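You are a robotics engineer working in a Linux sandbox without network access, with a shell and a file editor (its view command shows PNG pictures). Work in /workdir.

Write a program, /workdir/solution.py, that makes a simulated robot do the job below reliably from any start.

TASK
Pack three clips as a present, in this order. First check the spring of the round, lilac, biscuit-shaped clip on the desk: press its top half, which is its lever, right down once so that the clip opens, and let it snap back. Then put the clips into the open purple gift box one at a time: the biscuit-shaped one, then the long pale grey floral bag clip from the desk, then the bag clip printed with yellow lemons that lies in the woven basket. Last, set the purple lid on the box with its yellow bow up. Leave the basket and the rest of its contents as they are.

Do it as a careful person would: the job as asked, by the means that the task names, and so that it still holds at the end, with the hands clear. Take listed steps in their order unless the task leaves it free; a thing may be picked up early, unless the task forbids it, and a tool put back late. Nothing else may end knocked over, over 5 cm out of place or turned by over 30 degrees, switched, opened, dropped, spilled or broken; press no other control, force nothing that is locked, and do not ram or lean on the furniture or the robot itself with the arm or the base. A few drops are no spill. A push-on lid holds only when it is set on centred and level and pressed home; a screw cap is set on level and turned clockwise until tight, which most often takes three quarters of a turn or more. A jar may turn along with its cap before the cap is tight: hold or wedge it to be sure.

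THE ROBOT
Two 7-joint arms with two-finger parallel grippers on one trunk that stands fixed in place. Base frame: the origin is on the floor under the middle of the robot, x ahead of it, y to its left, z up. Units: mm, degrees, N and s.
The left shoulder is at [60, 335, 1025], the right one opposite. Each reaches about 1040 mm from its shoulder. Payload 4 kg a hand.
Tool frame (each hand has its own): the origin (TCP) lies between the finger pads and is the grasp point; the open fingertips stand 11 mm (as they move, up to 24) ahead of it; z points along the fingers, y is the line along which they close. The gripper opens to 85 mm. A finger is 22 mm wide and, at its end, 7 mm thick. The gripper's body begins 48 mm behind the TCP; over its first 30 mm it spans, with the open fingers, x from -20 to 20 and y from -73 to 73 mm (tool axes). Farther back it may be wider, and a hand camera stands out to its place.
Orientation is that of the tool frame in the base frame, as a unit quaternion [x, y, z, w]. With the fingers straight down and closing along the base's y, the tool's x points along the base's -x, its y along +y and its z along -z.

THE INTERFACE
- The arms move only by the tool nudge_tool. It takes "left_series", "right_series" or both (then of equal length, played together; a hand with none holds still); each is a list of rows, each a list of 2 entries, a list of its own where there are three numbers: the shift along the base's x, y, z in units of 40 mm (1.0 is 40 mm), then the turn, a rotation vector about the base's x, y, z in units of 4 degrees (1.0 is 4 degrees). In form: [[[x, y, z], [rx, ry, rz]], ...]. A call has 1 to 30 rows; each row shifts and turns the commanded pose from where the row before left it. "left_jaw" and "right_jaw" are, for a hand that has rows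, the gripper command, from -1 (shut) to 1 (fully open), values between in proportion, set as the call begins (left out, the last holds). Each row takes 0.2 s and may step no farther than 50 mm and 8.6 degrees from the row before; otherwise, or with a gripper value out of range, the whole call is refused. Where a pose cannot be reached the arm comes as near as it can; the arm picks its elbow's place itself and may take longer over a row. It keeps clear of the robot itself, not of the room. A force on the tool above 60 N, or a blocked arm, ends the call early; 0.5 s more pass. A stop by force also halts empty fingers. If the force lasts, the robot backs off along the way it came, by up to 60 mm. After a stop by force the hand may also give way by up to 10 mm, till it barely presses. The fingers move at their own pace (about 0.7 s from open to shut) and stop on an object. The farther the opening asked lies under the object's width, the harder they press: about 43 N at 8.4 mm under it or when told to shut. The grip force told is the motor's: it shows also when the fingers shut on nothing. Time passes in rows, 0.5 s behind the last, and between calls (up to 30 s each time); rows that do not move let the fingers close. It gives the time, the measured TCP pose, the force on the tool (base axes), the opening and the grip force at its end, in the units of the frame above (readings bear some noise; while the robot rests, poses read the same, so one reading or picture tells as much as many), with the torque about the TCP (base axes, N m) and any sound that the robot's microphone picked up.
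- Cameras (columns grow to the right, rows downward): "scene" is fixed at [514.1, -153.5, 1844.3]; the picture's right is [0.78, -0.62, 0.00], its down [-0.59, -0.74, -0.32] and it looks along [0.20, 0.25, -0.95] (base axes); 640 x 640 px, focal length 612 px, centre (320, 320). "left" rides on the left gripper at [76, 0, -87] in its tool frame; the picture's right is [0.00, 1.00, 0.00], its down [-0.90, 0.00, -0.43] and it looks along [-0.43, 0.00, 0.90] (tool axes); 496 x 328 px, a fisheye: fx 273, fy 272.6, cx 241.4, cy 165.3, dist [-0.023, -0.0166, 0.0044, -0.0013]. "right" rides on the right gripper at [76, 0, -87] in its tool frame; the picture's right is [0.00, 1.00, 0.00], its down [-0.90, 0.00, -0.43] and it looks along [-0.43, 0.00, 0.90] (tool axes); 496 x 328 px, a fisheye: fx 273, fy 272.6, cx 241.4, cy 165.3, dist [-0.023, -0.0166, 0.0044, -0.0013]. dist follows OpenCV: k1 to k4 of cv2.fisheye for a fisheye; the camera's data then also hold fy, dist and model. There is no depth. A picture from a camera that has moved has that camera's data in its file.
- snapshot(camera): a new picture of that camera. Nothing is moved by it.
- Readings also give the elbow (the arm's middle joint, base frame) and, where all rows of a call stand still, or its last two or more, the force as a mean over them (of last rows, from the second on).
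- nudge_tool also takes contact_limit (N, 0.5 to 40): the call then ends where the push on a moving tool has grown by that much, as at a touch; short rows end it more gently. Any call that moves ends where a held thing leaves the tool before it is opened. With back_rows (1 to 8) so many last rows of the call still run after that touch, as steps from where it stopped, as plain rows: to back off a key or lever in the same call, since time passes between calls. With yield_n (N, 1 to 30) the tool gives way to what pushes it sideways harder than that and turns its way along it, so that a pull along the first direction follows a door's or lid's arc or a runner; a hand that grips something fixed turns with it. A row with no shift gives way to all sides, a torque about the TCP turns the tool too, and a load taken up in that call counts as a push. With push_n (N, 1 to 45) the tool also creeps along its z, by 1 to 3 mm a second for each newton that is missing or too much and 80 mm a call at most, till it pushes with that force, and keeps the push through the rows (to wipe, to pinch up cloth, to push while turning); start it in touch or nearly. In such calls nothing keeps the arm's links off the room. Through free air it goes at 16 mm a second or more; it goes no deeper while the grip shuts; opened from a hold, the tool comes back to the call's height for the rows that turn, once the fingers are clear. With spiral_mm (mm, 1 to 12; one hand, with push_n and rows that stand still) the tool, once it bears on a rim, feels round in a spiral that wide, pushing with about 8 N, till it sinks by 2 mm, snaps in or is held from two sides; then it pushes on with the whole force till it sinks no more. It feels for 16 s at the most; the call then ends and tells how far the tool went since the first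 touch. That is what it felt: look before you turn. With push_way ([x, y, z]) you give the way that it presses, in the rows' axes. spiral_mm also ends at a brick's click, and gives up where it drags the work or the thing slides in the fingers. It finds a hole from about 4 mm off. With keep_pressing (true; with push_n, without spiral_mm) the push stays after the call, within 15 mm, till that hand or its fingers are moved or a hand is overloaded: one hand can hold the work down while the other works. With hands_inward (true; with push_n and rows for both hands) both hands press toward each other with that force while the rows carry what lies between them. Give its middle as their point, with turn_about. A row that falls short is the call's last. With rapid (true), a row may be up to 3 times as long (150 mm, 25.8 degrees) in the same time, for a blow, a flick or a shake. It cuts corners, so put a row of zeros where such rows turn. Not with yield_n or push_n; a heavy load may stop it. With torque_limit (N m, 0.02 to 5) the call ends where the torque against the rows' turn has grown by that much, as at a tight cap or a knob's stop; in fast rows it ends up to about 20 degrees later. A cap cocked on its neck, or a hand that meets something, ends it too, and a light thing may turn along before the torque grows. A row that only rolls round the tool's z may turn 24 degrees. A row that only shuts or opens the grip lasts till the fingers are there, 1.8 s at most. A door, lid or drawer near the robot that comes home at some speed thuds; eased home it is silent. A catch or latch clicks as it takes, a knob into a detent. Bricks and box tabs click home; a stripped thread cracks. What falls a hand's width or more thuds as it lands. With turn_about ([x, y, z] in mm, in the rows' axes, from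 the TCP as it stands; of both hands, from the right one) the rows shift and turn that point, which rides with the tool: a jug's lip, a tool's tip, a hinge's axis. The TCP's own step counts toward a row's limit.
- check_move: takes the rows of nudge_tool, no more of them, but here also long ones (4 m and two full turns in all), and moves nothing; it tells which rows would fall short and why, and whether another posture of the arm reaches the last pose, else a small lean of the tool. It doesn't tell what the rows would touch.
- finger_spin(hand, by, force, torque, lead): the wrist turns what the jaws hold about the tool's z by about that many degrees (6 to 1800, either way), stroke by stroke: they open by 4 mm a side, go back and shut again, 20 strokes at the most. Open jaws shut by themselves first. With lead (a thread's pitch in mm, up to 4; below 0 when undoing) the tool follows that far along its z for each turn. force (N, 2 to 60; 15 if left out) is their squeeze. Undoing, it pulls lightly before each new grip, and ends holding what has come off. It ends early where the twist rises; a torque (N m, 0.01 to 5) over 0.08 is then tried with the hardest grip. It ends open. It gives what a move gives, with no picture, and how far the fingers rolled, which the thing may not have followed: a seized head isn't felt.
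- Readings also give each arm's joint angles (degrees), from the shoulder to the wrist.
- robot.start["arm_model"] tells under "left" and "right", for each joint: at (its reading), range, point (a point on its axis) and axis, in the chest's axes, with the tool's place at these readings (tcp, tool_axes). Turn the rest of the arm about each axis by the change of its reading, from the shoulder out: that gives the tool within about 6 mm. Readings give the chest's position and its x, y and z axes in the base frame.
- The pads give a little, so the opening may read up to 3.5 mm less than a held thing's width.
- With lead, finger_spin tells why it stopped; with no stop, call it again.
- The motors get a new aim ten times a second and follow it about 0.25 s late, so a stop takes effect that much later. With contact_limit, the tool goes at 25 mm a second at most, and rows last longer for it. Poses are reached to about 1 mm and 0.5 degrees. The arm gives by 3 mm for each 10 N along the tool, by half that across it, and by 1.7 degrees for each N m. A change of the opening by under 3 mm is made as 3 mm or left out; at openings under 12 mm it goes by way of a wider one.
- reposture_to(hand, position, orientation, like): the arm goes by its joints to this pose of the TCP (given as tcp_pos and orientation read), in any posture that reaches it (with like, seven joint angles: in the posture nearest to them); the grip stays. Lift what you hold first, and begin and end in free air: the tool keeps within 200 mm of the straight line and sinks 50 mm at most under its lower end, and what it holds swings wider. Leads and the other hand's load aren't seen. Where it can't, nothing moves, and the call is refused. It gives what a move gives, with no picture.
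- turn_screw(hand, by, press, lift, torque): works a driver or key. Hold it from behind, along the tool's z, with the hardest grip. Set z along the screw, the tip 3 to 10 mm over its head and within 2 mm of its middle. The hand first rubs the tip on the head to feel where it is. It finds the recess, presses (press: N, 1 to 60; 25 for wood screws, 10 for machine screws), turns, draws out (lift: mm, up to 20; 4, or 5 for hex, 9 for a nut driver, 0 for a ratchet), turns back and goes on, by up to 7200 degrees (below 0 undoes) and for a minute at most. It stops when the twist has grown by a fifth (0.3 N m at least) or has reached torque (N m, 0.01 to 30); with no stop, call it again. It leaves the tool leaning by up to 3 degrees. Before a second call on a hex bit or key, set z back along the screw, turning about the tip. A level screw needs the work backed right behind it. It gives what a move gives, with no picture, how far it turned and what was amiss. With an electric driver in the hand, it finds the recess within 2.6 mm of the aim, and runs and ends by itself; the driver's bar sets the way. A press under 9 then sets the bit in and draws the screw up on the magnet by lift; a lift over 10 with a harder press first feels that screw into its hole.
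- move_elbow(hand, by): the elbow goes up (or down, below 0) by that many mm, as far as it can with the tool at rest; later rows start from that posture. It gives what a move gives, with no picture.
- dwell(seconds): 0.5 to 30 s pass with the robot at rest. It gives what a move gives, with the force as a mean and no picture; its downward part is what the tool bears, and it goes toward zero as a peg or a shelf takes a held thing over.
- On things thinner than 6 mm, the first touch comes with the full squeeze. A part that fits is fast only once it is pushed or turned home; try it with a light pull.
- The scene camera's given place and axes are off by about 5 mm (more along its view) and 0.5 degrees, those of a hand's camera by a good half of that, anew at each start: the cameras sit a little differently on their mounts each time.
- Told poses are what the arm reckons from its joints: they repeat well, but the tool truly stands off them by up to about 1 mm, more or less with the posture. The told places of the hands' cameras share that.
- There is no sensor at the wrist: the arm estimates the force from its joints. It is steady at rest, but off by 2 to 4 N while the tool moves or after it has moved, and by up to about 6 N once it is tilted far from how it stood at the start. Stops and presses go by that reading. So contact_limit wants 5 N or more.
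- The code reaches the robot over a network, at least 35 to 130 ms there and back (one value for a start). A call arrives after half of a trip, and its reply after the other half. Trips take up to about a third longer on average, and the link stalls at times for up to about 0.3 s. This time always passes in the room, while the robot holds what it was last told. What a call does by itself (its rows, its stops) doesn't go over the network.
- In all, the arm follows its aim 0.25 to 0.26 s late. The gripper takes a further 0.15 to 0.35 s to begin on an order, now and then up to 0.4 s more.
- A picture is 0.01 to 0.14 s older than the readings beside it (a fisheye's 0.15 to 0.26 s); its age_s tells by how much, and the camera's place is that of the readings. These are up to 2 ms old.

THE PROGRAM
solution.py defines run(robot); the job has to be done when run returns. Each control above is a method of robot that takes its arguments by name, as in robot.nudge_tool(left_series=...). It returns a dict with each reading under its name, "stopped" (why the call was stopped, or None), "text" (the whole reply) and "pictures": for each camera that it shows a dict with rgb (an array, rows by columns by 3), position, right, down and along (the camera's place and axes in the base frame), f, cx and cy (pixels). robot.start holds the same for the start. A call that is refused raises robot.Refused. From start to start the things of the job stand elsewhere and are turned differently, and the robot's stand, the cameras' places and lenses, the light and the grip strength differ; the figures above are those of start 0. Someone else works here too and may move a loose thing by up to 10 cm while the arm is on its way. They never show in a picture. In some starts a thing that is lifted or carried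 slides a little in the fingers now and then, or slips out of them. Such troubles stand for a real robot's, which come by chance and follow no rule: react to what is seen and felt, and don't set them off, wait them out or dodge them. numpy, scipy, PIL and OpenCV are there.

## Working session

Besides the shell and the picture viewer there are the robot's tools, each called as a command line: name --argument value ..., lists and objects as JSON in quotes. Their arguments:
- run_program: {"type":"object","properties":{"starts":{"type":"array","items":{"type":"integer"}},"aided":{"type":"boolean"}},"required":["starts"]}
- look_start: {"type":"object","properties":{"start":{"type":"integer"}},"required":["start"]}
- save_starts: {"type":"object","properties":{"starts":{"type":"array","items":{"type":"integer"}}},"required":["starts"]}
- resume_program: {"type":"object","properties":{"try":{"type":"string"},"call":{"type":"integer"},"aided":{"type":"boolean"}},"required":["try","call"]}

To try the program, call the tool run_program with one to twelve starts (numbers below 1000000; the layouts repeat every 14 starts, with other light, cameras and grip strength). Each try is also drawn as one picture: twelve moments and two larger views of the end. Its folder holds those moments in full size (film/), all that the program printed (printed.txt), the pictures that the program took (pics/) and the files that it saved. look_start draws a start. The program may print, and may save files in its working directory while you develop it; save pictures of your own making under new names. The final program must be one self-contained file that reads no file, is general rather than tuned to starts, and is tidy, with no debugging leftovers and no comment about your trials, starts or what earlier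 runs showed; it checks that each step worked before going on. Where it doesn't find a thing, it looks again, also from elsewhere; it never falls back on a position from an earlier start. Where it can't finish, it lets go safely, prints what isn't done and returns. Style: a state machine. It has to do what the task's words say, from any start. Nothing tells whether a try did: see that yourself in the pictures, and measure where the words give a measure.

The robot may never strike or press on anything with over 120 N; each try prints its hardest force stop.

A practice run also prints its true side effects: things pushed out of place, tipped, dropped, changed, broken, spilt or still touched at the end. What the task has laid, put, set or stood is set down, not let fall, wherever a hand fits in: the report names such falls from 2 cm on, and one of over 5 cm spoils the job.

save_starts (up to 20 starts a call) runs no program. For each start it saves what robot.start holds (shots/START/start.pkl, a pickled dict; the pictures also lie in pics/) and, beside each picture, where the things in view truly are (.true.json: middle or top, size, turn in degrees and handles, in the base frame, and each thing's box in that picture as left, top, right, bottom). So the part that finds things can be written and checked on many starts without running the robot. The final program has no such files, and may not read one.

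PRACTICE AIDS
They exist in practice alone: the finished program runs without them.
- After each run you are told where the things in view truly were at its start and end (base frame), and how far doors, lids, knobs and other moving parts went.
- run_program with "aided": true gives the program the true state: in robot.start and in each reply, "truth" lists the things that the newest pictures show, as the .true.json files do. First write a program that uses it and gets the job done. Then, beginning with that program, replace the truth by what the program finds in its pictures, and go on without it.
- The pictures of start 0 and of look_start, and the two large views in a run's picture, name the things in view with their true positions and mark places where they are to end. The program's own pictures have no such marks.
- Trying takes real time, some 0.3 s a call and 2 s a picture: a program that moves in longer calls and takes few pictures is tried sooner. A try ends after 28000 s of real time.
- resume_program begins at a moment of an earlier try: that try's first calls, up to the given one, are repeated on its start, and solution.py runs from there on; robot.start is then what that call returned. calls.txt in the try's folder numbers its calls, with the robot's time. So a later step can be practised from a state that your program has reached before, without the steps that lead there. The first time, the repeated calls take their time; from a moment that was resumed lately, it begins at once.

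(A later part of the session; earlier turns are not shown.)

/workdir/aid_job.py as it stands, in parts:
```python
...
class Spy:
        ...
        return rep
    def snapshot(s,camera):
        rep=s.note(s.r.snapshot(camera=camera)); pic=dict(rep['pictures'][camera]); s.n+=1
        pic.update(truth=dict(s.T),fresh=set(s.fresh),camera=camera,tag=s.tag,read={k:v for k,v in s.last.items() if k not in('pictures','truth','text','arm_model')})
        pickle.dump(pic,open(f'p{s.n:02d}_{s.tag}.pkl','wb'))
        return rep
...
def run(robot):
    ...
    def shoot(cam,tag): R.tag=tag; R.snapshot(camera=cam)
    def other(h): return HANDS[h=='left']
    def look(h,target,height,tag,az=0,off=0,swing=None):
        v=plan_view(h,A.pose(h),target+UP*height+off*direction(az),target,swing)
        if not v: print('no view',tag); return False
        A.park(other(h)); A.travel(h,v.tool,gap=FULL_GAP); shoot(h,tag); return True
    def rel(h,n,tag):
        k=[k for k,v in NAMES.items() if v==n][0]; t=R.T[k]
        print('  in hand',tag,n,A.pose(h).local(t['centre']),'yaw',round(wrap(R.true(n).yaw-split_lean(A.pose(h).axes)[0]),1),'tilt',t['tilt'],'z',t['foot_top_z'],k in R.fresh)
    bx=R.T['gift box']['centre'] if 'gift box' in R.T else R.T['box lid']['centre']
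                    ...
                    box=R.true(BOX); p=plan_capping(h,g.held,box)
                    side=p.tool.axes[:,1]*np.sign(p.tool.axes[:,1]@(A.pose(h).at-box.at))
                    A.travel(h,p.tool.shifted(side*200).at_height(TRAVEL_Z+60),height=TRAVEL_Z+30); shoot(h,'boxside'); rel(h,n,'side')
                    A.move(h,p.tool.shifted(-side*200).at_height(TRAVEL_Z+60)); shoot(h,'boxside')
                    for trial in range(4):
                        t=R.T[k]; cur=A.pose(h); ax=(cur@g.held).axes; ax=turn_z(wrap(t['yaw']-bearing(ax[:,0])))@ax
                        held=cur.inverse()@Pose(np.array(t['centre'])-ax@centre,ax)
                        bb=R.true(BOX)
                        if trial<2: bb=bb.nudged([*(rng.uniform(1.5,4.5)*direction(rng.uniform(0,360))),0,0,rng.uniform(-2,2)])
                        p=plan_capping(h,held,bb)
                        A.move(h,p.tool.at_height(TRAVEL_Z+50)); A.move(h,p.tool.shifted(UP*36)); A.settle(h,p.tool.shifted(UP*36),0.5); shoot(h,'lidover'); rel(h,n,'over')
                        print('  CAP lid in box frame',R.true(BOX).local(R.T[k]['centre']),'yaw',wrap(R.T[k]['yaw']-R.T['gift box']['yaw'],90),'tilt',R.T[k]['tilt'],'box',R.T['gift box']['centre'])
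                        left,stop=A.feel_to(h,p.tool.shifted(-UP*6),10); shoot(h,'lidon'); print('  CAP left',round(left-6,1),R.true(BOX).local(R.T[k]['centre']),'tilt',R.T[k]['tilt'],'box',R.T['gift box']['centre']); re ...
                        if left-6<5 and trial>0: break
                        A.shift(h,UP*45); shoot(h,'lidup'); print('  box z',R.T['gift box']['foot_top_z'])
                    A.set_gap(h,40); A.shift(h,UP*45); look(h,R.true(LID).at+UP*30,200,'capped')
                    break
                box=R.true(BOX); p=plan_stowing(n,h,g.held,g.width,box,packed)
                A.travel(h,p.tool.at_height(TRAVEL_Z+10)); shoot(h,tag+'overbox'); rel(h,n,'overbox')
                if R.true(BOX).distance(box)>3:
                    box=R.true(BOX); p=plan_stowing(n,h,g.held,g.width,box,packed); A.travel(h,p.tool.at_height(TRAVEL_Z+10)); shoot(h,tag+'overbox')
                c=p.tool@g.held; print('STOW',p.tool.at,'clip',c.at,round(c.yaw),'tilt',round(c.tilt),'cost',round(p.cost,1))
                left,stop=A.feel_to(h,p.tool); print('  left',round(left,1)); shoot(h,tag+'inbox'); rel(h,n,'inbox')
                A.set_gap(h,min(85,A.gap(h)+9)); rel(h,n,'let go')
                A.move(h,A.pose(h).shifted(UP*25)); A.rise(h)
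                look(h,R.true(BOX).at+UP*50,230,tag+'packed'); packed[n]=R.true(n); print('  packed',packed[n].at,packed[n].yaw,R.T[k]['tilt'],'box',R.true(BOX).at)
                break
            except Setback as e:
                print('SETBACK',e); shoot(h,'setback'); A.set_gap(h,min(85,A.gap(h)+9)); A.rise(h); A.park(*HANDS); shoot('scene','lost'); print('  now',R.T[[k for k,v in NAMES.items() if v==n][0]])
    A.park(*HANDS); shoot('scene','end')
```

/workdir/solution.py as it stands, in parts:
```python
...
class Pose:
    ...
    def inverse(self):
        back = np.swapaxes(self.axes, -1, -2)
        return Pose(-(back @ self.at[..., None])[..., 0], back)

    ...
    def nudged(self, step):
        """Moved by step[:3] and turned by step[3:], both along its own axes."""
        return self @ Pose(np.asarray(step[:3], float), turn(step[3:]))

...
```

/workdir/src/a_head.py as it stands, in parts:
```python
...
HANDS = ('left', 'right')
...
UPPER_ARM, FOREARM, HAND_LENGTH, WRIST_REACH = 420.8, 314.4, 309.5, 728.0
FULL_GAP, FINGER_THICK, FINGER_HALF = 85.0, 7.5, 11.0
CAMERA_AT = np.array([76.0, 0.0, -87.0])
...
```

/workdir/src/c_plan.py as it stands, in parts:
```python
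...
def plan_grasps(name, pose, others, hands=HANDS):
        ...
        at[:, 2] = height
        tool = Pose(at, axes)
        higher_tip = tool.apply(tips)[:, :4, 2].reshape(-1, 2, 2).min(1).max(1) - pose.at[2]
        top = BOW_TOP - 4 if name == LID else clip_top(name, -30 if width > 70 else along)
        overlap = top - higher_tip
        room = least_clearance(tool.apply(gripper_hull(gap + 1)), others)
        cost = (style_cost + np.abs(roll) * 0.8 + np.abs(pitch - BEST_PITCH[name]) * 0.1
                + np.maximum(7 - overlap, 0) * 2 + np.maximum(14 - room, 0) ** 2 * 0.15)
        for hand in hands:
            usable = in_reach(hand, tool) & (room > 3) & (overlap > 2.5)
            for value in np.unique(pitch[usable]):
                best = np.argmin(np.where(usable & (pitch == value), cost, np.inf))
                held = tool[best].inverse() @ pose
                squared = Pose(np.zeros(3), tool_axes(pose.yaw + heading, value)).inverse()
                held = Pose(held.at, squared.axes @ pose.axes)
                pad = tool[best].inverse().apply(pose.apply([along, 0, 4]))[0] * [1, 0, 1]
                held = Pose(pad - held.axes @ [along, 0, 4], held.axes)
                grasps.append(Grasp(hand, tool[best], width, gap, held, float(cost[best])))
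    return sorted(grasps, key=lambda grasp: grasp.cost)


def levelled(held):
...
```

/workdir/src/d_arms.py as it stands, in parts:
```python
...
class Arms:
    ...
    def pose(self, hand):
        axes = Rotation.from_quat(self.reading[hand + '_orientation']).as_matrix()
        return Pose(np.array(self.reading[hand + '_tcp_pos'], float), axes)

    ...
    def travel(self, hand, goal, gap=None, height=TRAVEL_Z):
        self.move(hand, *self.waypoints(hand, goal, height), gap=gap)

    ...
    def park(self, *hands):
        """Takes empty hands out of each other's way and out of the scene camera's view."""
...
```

```bash
cd /workdir && python3 - <<'E'
s=open('src/c_plan.py').read()
old=s[s.index("                held = tool[best].inverse() @ pose\n"):s.index("                grasps.append(")]
new="""                # The pads square a clip up, but hardly by its round end.
                yields = twist - (np.clip(twist, -13, 13) if along > 10 else 0)
                gripped = pose.nudged([along, 0, 0, 0, 0, yields]).nudged([-along, 0, 0, 0, 0, 0])
                held = tool[best].inverse() @ gripped
"""
s=s.replace(old,new)
open('src/c_plan.py','w').write(s)
s=open('src/d_arms.py').read()
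s+='''        for hand in hands:
            self.straighten(hand)

    def straighten(self, hand):
        """Gives a parked arm its usual posture, far from the ends of its joints."""
        if np.abs(np.subtract(self.reading[hand + '_joint angles'], PARKED_JOINTS)).max() > 45:
            try:
                self.reading = self.robot.reposture_to(
                    hand=hand, position=self.reading[hand + '_tcp_pos'],
                    orientation=self.reading[hand + '_orientation'], like=PARKED_JOINTS)
            except self.robot.Refused as refusal:
                print(f'The {hand} arm keeps its posture: {refusal}')
'''
open('src/d_arms.py','w').write(s)
s=open('src/a_head.py').read()
s=s.replace("FULL_GAP, FINGER","PARKED_JOINTS = [-14.0, 8.0, 0.0, 102.0, 0.0, 71.0, 14.0]\nFULL_GAP, FINGER")
open('src/a_head.py','w').write(s)
s=open('aid_job.py').read()
s=s.replace("    def snapshot(s,camera):","    def reposture_to(s,**kw):\n        rep=s.r.reposture_to(**kw); s.last=rep; print('REPOSTURE',rep['text']); return rep\n    def snapshot(s,camera):")
s=s.replace("if trial<2: bb=bb.nudged([*(rng.uniform(1.5,4.5)","if trial<1: bb=bb.nudged([*(rng.uniform(1,3)").replace("rng.uniform(-2,2)","rng.uniform(-1,1)").replace("if left-6<5 and trial>0: break","if left-6<5: break")
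s=s.replace("A.park(other(h)); A.travel(h,v.tool,gap=FULL_GAP); shoot(h,tag); return True","A.park(other(h))\n        try: A.travel(h,v.tool,gap=FULL_GAP)\n        except Setback as e: print('SETBACK view',e); A.park(h); return False\n        shoot(h,tag); return True")
s=s.replace("    A.park(*HANDS); shoot('scene','end')","    A.park(*HANDS); shoot('scene','end'); print('-'*1500)")
open('aid_job.py','w').write(s)
E
cat src/[abcd]_*.py aid_table.py aid_job.py > solution.py; python3 -c "import solution"
```

```text
(no output)
```

run_program --starts '[2,3,4,5,6,7,9,10,12,13,28,29]' --aided true

```text
start 2: the program ran to its end; ended at 223 s after 144 calls; force stops 0; side effects: none; picture: runs/008_start2/film.png
truly, at the start (base frame, mm): biscuit clip lever middle [714.0, 95.0, 770.0], turned to -0.0 degrees (shut 0.0, open 16.0); gift box middle [668.0, -56.0, 808.0], turned 39.0 degrees; grey floral bag clip middle [810.0, -78.0, 765.0], turned -167.0 degrees; lemon print bag clip middle [880.0, 333.0, 775.0], turned -69.0 degrees; box lid middle [787.0, -449.0, 786.0], turned -14.0 degrees
truly, at the end (base frame, mm): biscuit clip lever middle [666.0, -78.0, 774.0], turned to -0.0 degrees (shut 0.0, open 16.0); gift box middle [669.0, -55.0, 808.0], turned 39.0 degrees; lemon print bag clip middle [637.0, -39.0, 780.0], turned -82.0 degrees; box lid middle [670.0, -54.0, 857.0], turned 39.0 degrees
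truly, parts that move: biscuit clip lever turns from 0 (shut) to 16 (open) degrees: -0 at the start, -0 to 16 on the way, -0 at the end; grey floral bag clip lever turns from 0 (shut) to 20 (open) degrees: -0 at the start, -0 to -0 on the way, -0 at the end; label maker power key slides from 0 (shut) to 2 (open) mm: -0 at the start, -0 to -0 on the way, -0 at the end; top right drawer cabinet drawer slides from 0 (shut) to 315 (open) mm: 0 at the start, 0 to 0 on the way, 0 at the end; label maker print key slides from 0 (shut) to 2 (open) mm: -0 at the start, -0 to -0 on the way, -0 at the end; label maker space key slides from 0 (shut) to 2 (open) mm: -0 at the start, -0 to -0 on the way, -0 at the end; label maker delete key slides from 0 (shut) to 2 (open) mm: -0 at the start, -0 to -0 on the way, -0 at the end; label maker letter C key slides from 0 (shut) to 2 (open) mm: -0 at the start, -0 to -0 on the way, -0 at the end
4, 922.3] h44 l5 F[-0.5, 0.0, -2.0] g17.9/19.1 q[47, 17, 77, 13]  
  in hand over lid [-2.9  0.7 31.2] yaw -5.5 tilt 0 z [865.0, 917.0] True
  CAP lid in box frame [  0.6   0.8 131. ] yaw 0.0 tilt 0 box [668.0, -56.0, 808.0]
    215.1 r n2 [668.9, -54.1, 887.2] h45 l5 F[-0.3, -1.7, 0.1] g17.9/18.6 q[51, 18, 71, 12] CL ["stopped in row 2 (right hand): the force on the tool changed by as much as was asked; the commanded pose now lies on the row's line, as far along as the tool got"]
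  CAP left 1.1 [ 1.4  0.1 97. ] tilt 0 box [669.0, -55.0, 808.0]
  in hand on lid [-2.   0.6 30.1] yaw -5.6 tilt 0 z [831.0, 883.0] True
    217.3 r n6 [668.9, -54.1, 887.2] h45 l5 F[0.0, -1.6, -0.9] g40.2/0.0 q[51, 18, 71, 12]  
    218.4 r n2 [668.8, -54.1, 932.5] h45 l5 F[-0.5, -1.7, -1.8] g40.2/0.0 q[46, 17, 78, 13]  
    220.1 r n3 [633.7, -89.9, 956.8] h45 l15 F[0.4, -2.2, -1.0] g85.0/0.0 q[72, 13, 58, 15]  
    223.0 r n11 [399.6, -419.0, 1030.3] h0 l0 F[0.7, -1.1, -0.8] g85.0/0.1 q[101, 2, 71, 13]  
------------------------------------------------------------------------------------------------------------------------------------------------------------------------------------------------------------------------------------------------------------------------------------------------------------------------------------------------------------------------------------------------------------------------------------------------------------------------------------------------------------------------------------------------------------------------------------------------------------------------------------------------------------------------------------------------------------------------------------------------------------------------------------------------------------------------------------------------------------------------------------------------------------------------------------------------------------------------------------------------------------------------------------------------------------------------------------------------------------------------------------------------------------------------------------------------------------------------------------------------------------------------------------------------------------------------------------------------------------------------------------------------------------------------------------------------------------------------------------------------------------------------------------------------------------

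start 3: the program ran to its end; ended at 231 s after 146 calls; force stops 0; side effects: none; picture: runs/008_start3/film.png
truly, at the start (base frame, mm): biscuit clip lever middle [487.0, 104.0, 770.0], turned to -0.0 degrees (shut 0.0, open 16.0); biscuit shaped clip middle [487.0, 103.0, 764.0], turned 28.0 degrees; gift box middle [574.0, -87.0, 808.0], turned 5.0 degrees; grey floral bag clip middle [742.0, -176.0, 765.0], turned -124.0 degrees; lemon print bag clip middle [780.0, 233.0, 775.0], turned -69.0 degrees; box lid middle [487.0, -324.0, 786.0], turned -30.0 degrees
truly, at the end (base frame, mm): biscuit clip lever middle [645.0, -18.0, 774.0], turned to -0.0 degrees (shut 0.0, open 16.0); gift box middle [628.0, -5.0, 808.0], turned 4.0 degrees; grey floral bag clip middle [638.0, 22.0, 769.0], turned -60.0 degrees; lemon print bag clip middle [614.0, -23.0, 778.0], turned -111.0 degrees; box lid middle [628.0, -5.0, 857.0], turned 4.0 degrees; floral pocket mirror middle [741.0, 355.0, 765.0], turned -130.0 degrees
truly, parts that move: biscuit clip lever turns from 0 (shut) to 16 (open) degrees: -0 at the start, -0 to 16 on the way, -0 at the end; grey floral bag clip lever turns from 0 (shut) to 20 (open) degrees: -0 at the start, -0 to -0 on the way, -0 at the end; lemon print bag clip lever turns from 0 (shut) to 20 (open) degrees: -0 at the start, -0 to -0 on the way, -0 at the end; correction tape supply reel turns from 0 (shut) to 360 (open) degrees: -0 at the start, -0 to -0 on the way, -0 at the end; label maker power key slides from 0 (shut) to 2 (open) mm: -0 at the start, -0 to -0 on the way, -0 at the end; label maker print key slides from 0 (shut) to 2 (open) mm: -0 at the start, -0 to -0 on the way, -0 at the end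; label maker space key slides from 0 (shut) to 2 (open) mm: -0 at the start, -0 to -0 on the way, -0 at the end; label maker letter Z key slides from 0 (shut) to 2 (open) mm: -0 at the start, -0 to -0 on the way, -0 at the end
628.5, -3.9, 922.0] h10 l0 F[-1.2, -1.3, -1.0] g17.8/27.7 q[41, 9, 84, -24]  
  in hand over lid [-0.3  0.1 31. ] yaw -5.8 tilt 1 z [863.0, 918.0] True
  CAP lid in box frame [  1.   -0.1 131. ] yaw -1.0 tilt 1 box [627.0, -4.0, 808.0]
    223.4 r n2 [628.4, -4.3, 887.5] h9 l0 F[0.0, -2.7, 0.4] g17.8/27.8 q[46, 9, 78, -25] CL ["stopped in row 2 (right hand): the force on the tool changed by as much as was asked; the commanded pose now lies on the row's line, as far along as the tool got"]
  CAP left 1.7 [ 0.  0. 97.] tilt 0 box [628.0, -5.0, 808.0]
  in hand on lid [-0.7  0.5 30.5] yaw -5.3 tilt 0 z [831.0, 883.0] True
    225.7 r n6 [628.4, -4.2, 886.7] h9 l0 F[0.0, -0.6, -0.8] g39.9/0.0 q[47, 9, 78, -25]  
    226.7 r n2 [628.2, -4.1, 933.1] h9 l0 F[0.1, -0.7, -0.5] g39.9/0.1 q[41, 9, 84, -24]  
    228.1 r n3 [578.8, -18.5, 957.0] h15 l15 F[0.4, 0.1, 0.5] g85.0/0.1 q[77, 14, 55, -26]  
    231.2 r n11 [399.5, -417.9, 1028.7] h-0 l0 F[-0.6, -2.2, -0.7] g85.0/0.1 q[102, 0, 71, 15]  
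------------------------------------------------------------------------------------------------------------------------------------------------------------------------------------------------------------------------------------------------------------------------------------------------------------------------------------------------------------------------------------------------------------------------------------------------------------------------------------------------------------------------------------------------------------------------------------------------------------------------------------------------------------------------------------------------------------------------------------------------------------------------------------------------------------------------------------------------------------------------------------------------------------------------------------------------------------------------------------------------------------------------------------------------------------------------------------------------------------------------------------------------------------------------------------------------------------------------------------------------------------------------------------------------------------------------------------------------------------------------------------------------------------------------------------------------------------------------------------------------------------------------------------------------------------

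start 4: the program ran to its end; ended at 243 s after 156 calls; force stops 0; side effects: none; picture: runs/008_start4/film.png
truly, at the start (base frame, mm): biscuit clip lever middle [641.0, 159.0, 770.0], turned to -0.0 degrees (shut 0.0, open 16.0); biscuit shaped clip middle [640.0, 159.0, 764.0], turned -45.0 degrees; gift box middle [597.0, -5.0, 808.0], turned 138.0 degrees; grey floral bag clip middle [763.0, -39.0, 765.0], turned 111.0 degrees; lemon print bag clip middle [830.0, 283.0, 775.0], turned -69.0 degrees; box lid middle [670.0, -245.0, 786.0], turned -143.0 degrees
truly, at the end (base frame, mm): biscuit clip lever middle [598.0, -25.0, 774.0], turned to -0.0 degrees (shut 0.0, open 16.0); gift box middle [597.0, -3.0, 808.0], turned 138.0 degrees; lemon print bag clip middle [602.0, -12.0, 784.0], turned -72.0 degrees; box lid middle [598.0, -3.0, 857.0], turned 47.0 degrees
truly, parts that move: biscuit clip lever turns from 0 (shut) to 16 (open) degrees: -0 at the start, -0 to 16 on the way, -0 at the end; grey floral bag clip lever turns from 0 (shut) to 20 (open) degrees: -0 at the start, -0 to -0 on the way, -0 at the end; lemon print bag clip lever turns from 0 (shut) to 20 (open) degrees: -0 at the start, -0 to -0 on the way, -0 at the end; correction tape supply reel turns from 0 (shut) to 360 (open) degrees: -0 at the start, -0 to -0 on the way, -0 at the end; label maker power key slides from 0 (shut) to 2 (open) mm: -0 at the start, -0 to -0 on the way, -0 at the end; correction tape takeup reel turns from 0 (shut) to 360 (open) degrees: -0 at the start, -0 to -0 on the way, -0 at the end; label maker print key slides from 0 (shut) to 2 (open) mm: -0 at the start, -0 to -0 on the way, -0 at the end; label maker delete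 key slides from 0 (shut) to 2 (open) mm: -0 at the start, -0 to -0 on the way, -0 at the end
 [596.0, -3.0, 920.0] h53 l0 F[0.5, 0.7, -1.3] g17.3/31.4 q[53, -4, 78, 24]  
  in hand over lid [-1.3 -0.4 30. ] yaw -4.8 tilt 4 z [859.0, 922.0] True
  CAP lid in box frame [  0.7  -0.7 130. ] yaw 0.0 tilt 4 box [595.0, -5.0, 808.0]
    235.4 r n2 [597.6, -2.3, 886.5] h53 l1 F[0.7, -0.1, 0.7] g17.3/30.4 q[57, -4, 72, 24] CL ["stopped in row 2 (right hand): the force on the tool changed by as much as was asked; the commanded pose now lies on the row's line, as far along as the tool got"]
  CAP left 1.8 [-0.1 -1.4 97. ] tilt 0 box [597.0, -4.0, 808.0]
  in hand on lid [-0.8  0.7 29.5] yaw -4.8 tilt 0 z [831.0, 883.0] True
    237.8 r n6 [597.6, -2.3, 886.5] h53 l1 F[1.4, 0.3, -0.2] g40.0/0.0 q[57, -4, 72, 24]  
    239.0 r n2 [597.9, -2.1, 932.2] h53 l1 F[1.3, 0.8, -0.3] g40.0/0.0 q[52, -4, 78, 24]  
    240.3 r n3 [572.2, -46.9, 956.4] h60 l15 F[0.8, 1.1, 0.2] g85.1/0.0 q[80, -9, 55, 40]  
    243.3 r n11 [400.2, -419.5, 1030.0] h-0 l0 F[1.4, 0.3, 0.1] g85.1/0.1 q[102, -3, 71, 18]  
-----------------------------------------------------------------------------------------------------------------------------------------------------------------------------------------------------------------------------------------------------------------------------------------------------------------------------------------------------------------------------------------------------------------------------------------------------------------------------------------------------------------------------------------------------------------------------------------------------------------------------------------------------------------------------------------------------------------------------------------------------------------------------------------------------------------------------------------------------------------------------------------------------------------------------------------------------------------------------------------------------------------------------------------------------------------------------------------------------------------------------------------------------------------------------------------------------------------------------------------------------------------------------------------------------------------------------------------------------------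-------------------------------------------------------------------------------------------------------------------------------------------------------------------------------------------------

start 5: the program ran to its end; ended at 225 s after 145 calls; force stops 0; side effects: none; picture: runs/008_start5/film.png
truly, at the start (base frame, mm): biscuit clip lever middle [683.0, 171.0, 770.0], turned to -0.0 degrees (shut 0.0, open 16.0); biscuit shaped clip middle [682.0, 172.0, 764.0], turned -137.0 degrees; gift box middle [602.0, -22.0, 808.0], turned -84.0 degrees; lemon print bag clip middle [830.0, 283.0, 775.0], turned -69.0 degrees; box lid middle [770.0, -263.0, 786.0], turned 170.0 degrees
truly, at the end (base frame, mm): biscuit clip lever middle [619.0, -35.0, 774.0], turned to -0.0 degrees (shut 0.0, open 16.0); gift box middle [602.0, -22.0, 808.0], turned -84.0 degrees; box lid middle [602.0, -22.0, 857.0], turned -175.0 degrees
truly, parts that move: biscuit clip lever turns from 0 (shut) to 16 (open) degrees: -0 at the start, -0 to 16 on the way, -0 at the end; grey floral bag clip lever turns from 0 (shut) to 20 (open) degrees: -0 at the start, -0 to -0 on the way, -0 at the end; lemon print bag clip lever turns from 0 (shut) to 20 (open) degrees: -0 at the start, -0 to -0 on the way, -0 at the end; label maker power key slides from 0 (shut) to 2 (open) mm: -0 at the start, -0 to -0 on the way, -0 at the end; correction tape supply reel turns from 0 (shut) to 360 (open) degrees: -0 at the start, -0 to -0 on the way, -0 at the end; label maker print key slides from 0 (shut) to 2 (open) mm: -0 at the start, -0 to -0 on the way, -0 at the end; label maker space key slides from 0 (shut) to 2 (open) mm: -0 at the start, -0 to -0 on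 the way, -0 at the end; label maker letter Z key slides from 0 (shut) to 2 (open) mm: -0 at the start, -0 to -0 on the way, -0 at the end
4, 922.5] h11 l0 F[-0.9, 0.0, -0.2] g18.2/17.7 q[53, 11, 78, -24]  
  in hand over lid [-0.2 -0.5 30.5] yaw 175.0 tilt 1 z [864.0, 919.0] True
  CAP lid in box frame [  0.   0. 132.] yaw 0.0 tilt 1 box [602.0, -22.0, 808.0]
    216.7 r n2 [601.9, -22.6, 887.1] h11 l1 F[-0.6, -0.5, 0.5] g18.2/17.3 q[58, 11, 71, -24] CL ["stopped in row 2 (right hand): the force on the tool changed by as much as was asked; the commanded pose now lies on the row's line, as far along as the tool got"]
  CAP left 1.1 [ 0.  0. 97.] tilt 0 box [602.0, -22.0, 808.0]
  in hand on lid [-0.1 -0.2 30.1] yaw 173.9 tilt 0 z [831.0, 883.0] True
    219.1 r n6 [602.0, -22.5, 887.1] h11 l1 F[-0.4, -0.3, 0.2] g39.9/0.1 q[58, 11, 71, -24]  
    220.2 r n2 [602.0, -22.8, 932.6] h11 l1 F[-0.3, 0.9, -0.8] g39.9/0.1 q[54, 10, 78, -24]  
    222.1 r n3 [553.1, -35.1, 956.6] h15 l15 F[0.8, -0.8, -0.2] g85.1/0.1 q[84, 15, 52, -28]  
    225.2 r n11 [399.4, -418.7, 1029.6] h0 l0 F[-0.4, 0.2, -0.2] g85.1/0.1 q[102, 0, 71, 15]  
--------------------------------------------------------------------------------------------------------------------------------------------------------------------------------------------------------------------------------------------------------------------------------------------------------------------------------------------------------------------------------------------------------------------------------------------------------------------------------------------------------------------------------------------------------------------------------------------------------------------------------------------------------------------------------------------------------------------------------------------------------------------------------------------------------------------------------------------------------------------------------------------------------------------------------------------------------------------------------------------------------------------------------------------------------------------------------------------------------------------------------------------------------------------------------------------------------------------------------------------------------------------------------------------------------------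----------------------------------------------------------------------------------------------------------------------------------------------------------------------------------------------------------------------------------------------

start 6: the program ran to its end; ended at 226 s after 147 calls; force stops 0; side effects: none; picture: runs/008_start6/film.png
truly, at the start (base frame, mm): biscuit clip lever middle [665.0, 96.0, 770.0], turned to -0.0 degrees (shut 0.0, open 16.0); biscuit shaped clip middle [664.0, 96.0, 764.0], turned -51.0 degrees; gift box middle [707.0, -166.0, 808.0], turned -107.0 degrees; grey floral bag clip middle [848.0, -185.0, 765.0], turned -26.0 degrees; lemon print bag clip middle [880.0, 283.0, 775.0], turned -69.0 degrees; box lid middle [699.0, -495.0, 786.0], turned 134.0 degrees
truly, at the end (base frame, mm): biscuit clip lever middle [696.0, -143.0, 774.0], turned to -0.0 degrees (shut 0.0, open 16.0); gift box middle [708.0, -166.0, 808.0], turned -107.0 degrees; grey floral bag clip middle [725.0, -200.0, 769.0], turned -155.0 degrees; lemon print bag clip middle [731.0, -147.0, 778.0], turned -126.0 degrees; box lid middle [708.0, -165.0, 857.0], turned 163.0 degrees
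truly, parts that move: biscuit clip lever turns from 0 (shut) to 16 (open) degrees: -0 at the start, -0 to 16 on the way, -0 at the end; grey floral bag clip lever turns from 0 (shut) to 20 (open) degrees: -0 at the start, -0 to -0 on the way, -0 at the end; label maker power key slides from 0 (shut) to 2 (open) mm: -0 at the start, -0 to -0 on the way, -0 at the end; label maker print key slides from 0 (shut) to 2 (open) mm: -0 at the start, -0 to -0 on the way, -0 at the end; label maker space key slides from 0 (shut) to 2 (open) mm: -0 at the start, -0 to -0 on the way, -0 at the end; label maker delete key slides from 0 (shut) to 2 (open) mm: -0 at the start, -0 to -0 on the way, -0 at the end; top right drawer cabinet drawer slides from 0 (shut) to 315 (open) mm: 0 at the start, 0 to 0 on the way, 0 at the end; label maker letter Z key slides from 0 (shut) to 2 (open) mm: -0 at the start, -0 to -0 on the way, -0 at the end
 l0 F[-1.4, 0.6, -0.5] g17.9/25.8 q[36, 19, 87, -32]  
  in hand over lid [ 0.3 -0.3 31.4] yaw 174.8 tilt 1 z [864.0, 917.0] True
  CAP lid in box frame [ -1.9  -0.6 130. ] yaw 1.0 tilt 1 box [707.0, -167.0, 808.0]
    218.5 r n2 [707.5, -166.0, 887.1] h-11 l0 F[-1.7, 0.3, 2.6] g17.9/26.2 q[40, 20, 82, -33] CL ["stopped in row 2 (right hand): the force on the tool changed by as much as was asked; the commanded pose now lies on the row's line, as far along as the tool got"]
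  CAP left 1.7 [-1.  -0.3 97. ] tilt 0 box [708.0, -166.0, 808.0]
  in hand on lid [ 0.4 -0.8 30.1] yaw 173.8 tilt 0 z [831.0, 883.0] True
    220.9 r n6 [707.5, -166.0, 887.2] h-11 l0 F[-1.4, 0.4, 1.9] g39.5/0.0 q[40, 20, 82, -33]  
    221.8 r n2 [707.9, -165.9, 932.4] h-11 l0 F[-0.6, 0.2, 1.0] g39.5/0.0 q[34, 20, 89, -32]  
    223.7 r n3 [658.8, -152.0, 957.3] h-15 l15 F[-0.8, -0.1, 0.9] g85.3/0.1 q[69, 25, 63, -49]  
    226.3 r n10 [398.9, -418.5, 1030.1] h-0 l0 F[-0.2, 0.4, 0.6] g85.3/0.1 q[101, 4, 71, 10]  
------------------------------------------------------------------------------------------------------------------------------------------------------------------------------------------------------------------------------------------------------------------------------------------------------------------------------------------------------------------------------------------------------------------------------------------------------------------------------------------------------------------------------------------------------------------------------------------------------------------------------------------------------------------------------------------------------------------------------------------------------------------------------------------------------------------------------------------------------------------------------------------------------------------------------------------------------------------------------------------------------------------------------------------------------------------------------------------------------------------------------------------------------------------------------------------------------------------------------------------------------------------------------------------------------------------------------------------------------------------------------------------------------------------------------------------------------------------------------------------------------------------------------------------------------------

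start 7: the program ran to its end; ended at 266 s after 164 calls; force stops 0; side effects: none; picture: runs/008_start7/film.png
truly, at the start (base frame, mm): biscuit clip lever middle [487.0, 140.0, 770.0], turned to -0.0 degrees (shut 0.0, open 16.0); biscuit shaped clip middle [487.0, 139.0, 764.0], turned 13.0 degrees; gift box middle [534.0, -63.0, 808.0], turned 80.0 degrees; grey floral bag clip middle [684.0, -137.0, 765.0], turned -103.0 degrees; lemon print bag clip middle [780.0, 333.0, 775.0], turned -69.0 degrees; box lid middle [500.0, -260.0, 786.0], turned 117.0 degrees; grey floral bag clip lever middle [681.0, -137.0, 772.0], turned to -0.0 degrees (shut 0.0, open 20.0)
truly, at the end (base frame, mm): biscuit clip lever middle [547.0, -82.0, 774.0], turned to -0.0 degrees (shut 0.0, open 16.0); gift box middle [533.0, -62.0, 808.0], turned 80.0 degrees; box lid middle [533.0, -62.0, 857.0], turned -10.0 degrees; floral pocket mirror middle [741.0, 455.0, 765.0], turned -130.0 degrees; lemon print bag clip lever middle [552.0, -75.0, 789.0], turned to -0.0 degrees (shut 0.0, open 20.0)
truly, parts that move: biscuit clip lever turns from 0 (shut) to 16 (open) degrees: -0 at the start, -0 to 16 on the way, -0 at the end; grey floral bag clip lever turns from 0 (shut) to 20 (open) degrees: -0 at the start, -0 to -0 on the way, -0 at the end; top right drawer cabinet drawer slides from 0 (shut) to 315 (open) mm: 0 at the start, 0 to 0 on the way, 0 at the end; label maker power key slides from 0 (shut) to 2 (open) mm: -0 at the start, -0 to -0 on the way, -0 at the end; label maker print key slides from 0 (shut) to 2 (open) mm: -0 at the start, -0 to -0 on the way, -0 at the end; label maker space key slides from 0 (shut) to 2 (open) mm: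 -0 at the start, -0 to -0 on the way, -0 at the end; label maker delete key slides from 0 (shut) to 2 (open) mm: -0 at the start, -0 to -0 on the way, -0 at the end; lemon print bag clip lever turns from 0 (shut) to 20 (open) degrees: -0 at the start, -0 to -0 on the way, -0 at the end
 -62.0, 921.2] h-5 l0 F[0.5, 1.7, 0.6] g17.9/19.6 q[77, 12, 66, -43]  
  in hand over lid [ 0.9 -0.  31.2] yaw -5.3 tilt 1 z [863.0, 918.0] True
  CAP lid in box frame [  0.6   2.1 130. ] yaw 0.0 tilt 1 box [534.0, -63.0, 808.0]
    258.1 r n2 [532.3, -61.4, 886.4] h-4 l0 F[-0.8, 1.3, 1.6] g17.6/18.0 q[79, 12, 62, -43] CL ["stopped in row 2 (right hand): the force on the tool changed by as much as was asked; the commanded pose now lies on the row's line, as far along as the tool got"]
  CAP left 0.7 [ 0.  0. 97.] tilt 0 box [533.0, -62.0, 808.0]
  in hand on lid [ 0.7  0.7 29.4] yaw -5.9 tilt 0 z [831.0, 883.0] True
    260.3 r n6 [532.3, -61.4, 886.5] h-4 l0 F[-0.4, 1.1, 1.2] g40.3/0.1 q[79, 12, 62, -43]  
    261.3 r n2 [532.6, -61.7, 932.3] h-4 l0 F[-1.5, -0.1, 0.9] g40.3/0.1 q[75, 11, 68, -42]  
    263.0 r n3 [482.0, -62.0, 956.4] h0 l15 F[1.6, 0.8, -0.2] g85.1/0.0 q[97, 20, 50, -52]  
    265.6 r n10 [399.9, -418.6, 1030.2] h0 l0 F[-1.9, 1.0, -0.2] g85.1/0.0 q[102, 1, 71, 14]  
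------------------------------------------------------------------------------------------------------------------------------------------------------------------------------------------------------------------------------------------------------------------------------------------------------------------------------------------------------------------------------------------------------------------------------------------------------------------------------------------------------------------------------------------------------------------------------------------------------------------------------------------------------------------------------------------------------------------------------------------------------------------------------------------------------------------------------------------------------------------------------------------------------------------------------------------------------------------------------------------------------------------------------------------------------------------------------------------------------------------------------------------------------------------------------------------------------------------------------------------------------------------------------------------------------------------------------------------------------------------------------------------------------------------------------------------------------------------------------------------------------------------------------------------------------------

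start 9: the program crashed; ended at 97 s after 59 calls; force stops 0; side effects: none; picture: runs/008_start9/film.png
truly, at the start (base frame, mm): biscuit clip lever middle [569.0, 25.0, 770.0], turned to -0.0 degrees (shut 0.0, open 16.0); gift box middle [546.0, -128.0, 808.0], turned -16.0 degrees; grey floral bag clip middle [830.0, -219.0, 765.0], turned 71.0 degrees; lemon print bag clip middle [830.0, 233.0, 775.0], turned -69.0 degrees; box lid middle [731.0, -503.0, 786.0], turned -142.0 degrees
truly, at the end (base frame, mm): biscuit clip lever middle [565.0, -97.0, 774.0], turned to -0.0 degrees (shut 0.0, open 16.0); biscuit shaped clip middle [565.0, -97.0, 768.0], turned -90.0 degrees; gift box middle [546.0, -128.0, 809.0], turned -16.0 degrees; grey floral bag clip middle [830.0, -219.0, 765.0], turned 71.0 degrees; lemon print bag clip middle [830.0, 233.0, 775.0], turned -69.0 degrees; box lid middle [731.0, -503.0, 786.0], turned -142.0 degrees; grey floral bag clip lever middle [833.0, -220.0, 772.0], turned to -0.0 degrees (shut 0.0, open 20.0); long marker cap middle [821.0, 132.0, 775.0], turned 83.0 degrees; lilac crystal pen middle [855.0, 148.0, 774.0], turned 85.0 degrees; white pencil middle [875.0, 137.0, 774.0], turned 83.0 degrees
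truly, parts that move: biscuit clip lever turns from 0 (shut) to 16 (open) degrees: -0 at the start, -0 to 16 on the way, -0 at the end; grey floral bag clip lever turns from 0 (shut) to 20 (open) degrees: -0 at the start, -0 to -0 on the way, -0 at the end; lemon print bag clip lever turns from 0 (shut) to 20 (open) degrees: -0 at the start, -0 to -0 on the way, -0 at the end; correction tape supply reel turns from 0 (shut) to 360 (open) degrees: -0 at the start, -0 to -0 on the way, -0 at the end
d -1.0 16.0
    62.4 l n2 [555.0, 8.0, 825.3] h-61 l0 F[-1.2, 4.5, -2.1] g0.0/19.6 q[71, 0, 59, 28]  
    63.6 l n3 [554.5, 8.8, 915.7] h-61 l0 F[1.6, 2.4, -0.7] g0.0/19.1 q[65, 0, 71, 27]  
    65.2 l n4 [541.2, 69.9, 895.4] h-60 l15 F[1.0, 1.6, -1.0] g85.1/0.0 q[93, -8, 42, 41]  
PICK biscuit clip left [570.1  29.7 786.5] rel 0 lean [  0. -15.   0.] gap 54 cost 1.5
    70.3 l n12 [570.8, 30.2, 915.0] h-130 l15 F[1.2, 2.5, -0.4] g54.3/0.0 q[59, 3, 76, 100]  
    75.1 l n4 [570.3, 28.7, 816.9] h-131 l15 F[0.8, 0.4, 0.9] g54.3/0.0 q[65, 5, 64, 102] CL 
    76.2 l n2 [570.2, 30.1, 816.4] h-131 l15 F[1.5, 0.9, 0.5] g54.3/0.1 q[66, 5, 64, 102]  
    78.1 l n2 [569.7, 30.1, 786.2] h-131 l15 F[1.7, 1.9, 1.0] g54.3/0.0 q[67, 6, 60, 102] CL 
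  left -0.3
    80.5 l n6 [569.7, 30.1, 786.7] h-131 l15 F[1.7, 1.9, 1.0] g41.0/23.4 q[67, 6, 60, 102]  
  in hand shut biscuit clip [-1.9  0.1 23. ] yaw 0.1 tilt 0 z [760.0, 768.0] True
    81.4 l n2 [570.6, 29.3, 811.9] h-130 l15 F[1.5, 1.6, 0.0] g41.0/23.8 q[66, 5, 64, 101]  
    82.8 l n4 [570.4, 29.0, 915.2] h-130 l15 F[3.0, 0.3, -0.2] g41.0/23.4 q[59, 3, 77, 100]  
  in hand lifted biscuit clip [-2.3 -0.2 23.4] yaw -0.4 tilt 1 z [888.0, 897.0] True
  planned [-1.2  0.  23. ] yaw -0.0 tilt 0.2
    87.8 l n22 [561.6, -114.6, 925.3] h23 l14 F[1.2, 3.7, -2.1] g31.9/0.0 q[46, -5, 77, -65]  ['heard: thud', 'stopped in row 21 (left hand): the held thing left the tool; the commanded pose is now the measured one']
SETBACK the left hand was stopped: stopped in row 21 (left hand): the held thing left the tool; the commanded pose is now the measured one
    90.1 l n6 [561.9, -114.7, 925.4] h23 l14 F[1.6, 3.8, -2.8] g41.0/0.0 q[46, -5, 77, -65]  
    93.6 l n14 [398.9, 418.1, 1029.3] h0 l0 F[-0.6, 2.5, -1.0] g41.0/0.0 q[103, -4, 71, 19]  
  now {'name': 'biscuit shaped clip', 'centre': [565.0, -97.0, 768.0], 'size': [41.0, 41.0, 8.0], 'yaw': -90.0, 'tilt': 0, 'foot_top_z': [764.0, 772.0]}
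    97.3 l n15 [514.8, -96.8, 900.2] h0 l15 F[-0.3, 1.4, -0.4] g85.1/0.1 q[73, -1, 55, -46]  
Traceback (most recent call last):
  File "solution.py", line 682, in run
    g=plan_transfer(n,pose,things,box,packed); h=g.hand
                                                 ^^^^^^
AttributeError: 'NoneType' object has no attribute 'hand'

start 10: the program ran to its end; ended at 219 s after 153 calls; force stops 0; side effects: none; picture: runs/008_start10/film.png
truly, at the start (base frame, mm): biscuit clip lever middle [715.0, 64.0, 770.0], turned to -0.0 degrees (shut 0.0, open 16.0); biscuit shaped clip middle [714.0, 64.0, 764.0], turned -77.0 degrees; gift box middle [661.0, -145.0, 808.0], turned 97.0 degrees; grey floral bag clip middle [803.0, -176.0, 765.0], turned -60.0 degrees; box lid middle [635.0, -462.0, 786.0], turned 49.0 degrees
truly, at the end (base frame, mm): biscuit clip lever middle [676.0, -126.0, 774.0], turned to -0.0 degrees (shut 0.0, open 16.0); gift box middle [661.0, -145.0, 808.0], turned 97.0 degrees; grey floral bag clip middle [642.0, -153.0, 769.0], turned 53.0 degrees; lemon print bag clip middle [683.0, -166.0, 778.0], turned 163.0 degrees; box lid middle [661.0, -145.0, 857.0], turned 6.0 degrees; grey floral bag clip lever middle [644.0, -155.0, 776.0], turned to -0.0 degrees (shut 0.0, open 20.0)
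truly, parts that move: biscuit clip lever turns from 0 (shut) to 16 (open) degrees: -0 at the start, -0 to 16 on the way, -0 at the end; grey floral bag clip lever turns from 0 (shut) to 20 (open) degrees: -0 at the start, -0 to -0 on the way, -0 at the end; label maker power key slides from 0 (shut) to 2 (open) mm: -0 at the start, -0 to -0 on the way, -0 at the end; label maker print key slides from 0 (shut) to 2 (open) mm: -0 at the start, -0 to -0 on the way, -0 at the end; top right drawer cabinet drawer slides from 0 (shut) to 315 (open) mm: 0 at the start, 0 to 0 on the way, 0 at the end; label maker space key slides from 0 (shut) to 2 (open) mm: -0 at the start, -0 to -0 on the way, -0 at the end; label maker delete key slides from 0 (shut) to 2 (open) mm: -0 at the start, -0 to -0 on the way, -0 at the end; label maker letter X key slides from 0 (shut) to 2 (open) mm: -0 at the start, -0 to -0 on the way, -0 at the end
 h11 l0 F[-0.2, 0.0, -1.2] g17.6/32.4 q[52, 16, 79, -14]  
  in hand over lid [-0.5  0.7 30.8] yaw -4.1 tilt 2 z [861.0, 920.0] True
  CAP lid in box frame [  0.1   1.  130. ] yaw 0.0 tilt 2 box [661.0, -145.0, 808.0]
    210.5 r n2 [660.5, -143.6, 887.3] h11 l0 F[0.6, -1.3, 1.2] g17.3/31.2 q[55, 16, 74, -15] CL ["stopped in row 2 (right hand): the force on the tool changed by as much as was asked; the commanded pose now lies on the row's line, as far along as the tool got"]
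  CAP left 2.4 [ 1.  -0.1 97. ] tilt 0 box [661.0, -145.0, 808.0]
  in hand on lid [ 0.5  0.7 30.3] yaw -4.1 tilt 0 z [831.0, 883.0] True
    212.7 r n6 [660.6, -143.6, 886.4] h11 l0 F[0.5, -0.2, 0.6] g40.0/0.1 q[55, 16, 74, -15]  
    214.4 r n2 [660.6, -143.4, 930.7] h11 l0 F[0.2, -0.5, -0.1] g40.0/0.0 q[50, 15, 80, -14]  
    216.2 r n3 [611.5, -158.9, 957.0] h15 l15 F[0.0, -0.2, -1.4] g85.1/0.1 q[84, 20, 52, -17]  
    219.3 r n9 [400.8, -418.7, 1029.7] h-0 l0 F[-0.8, -0.8, -2.4] g85.1/0.1 q[101, 4, 71, 10]  
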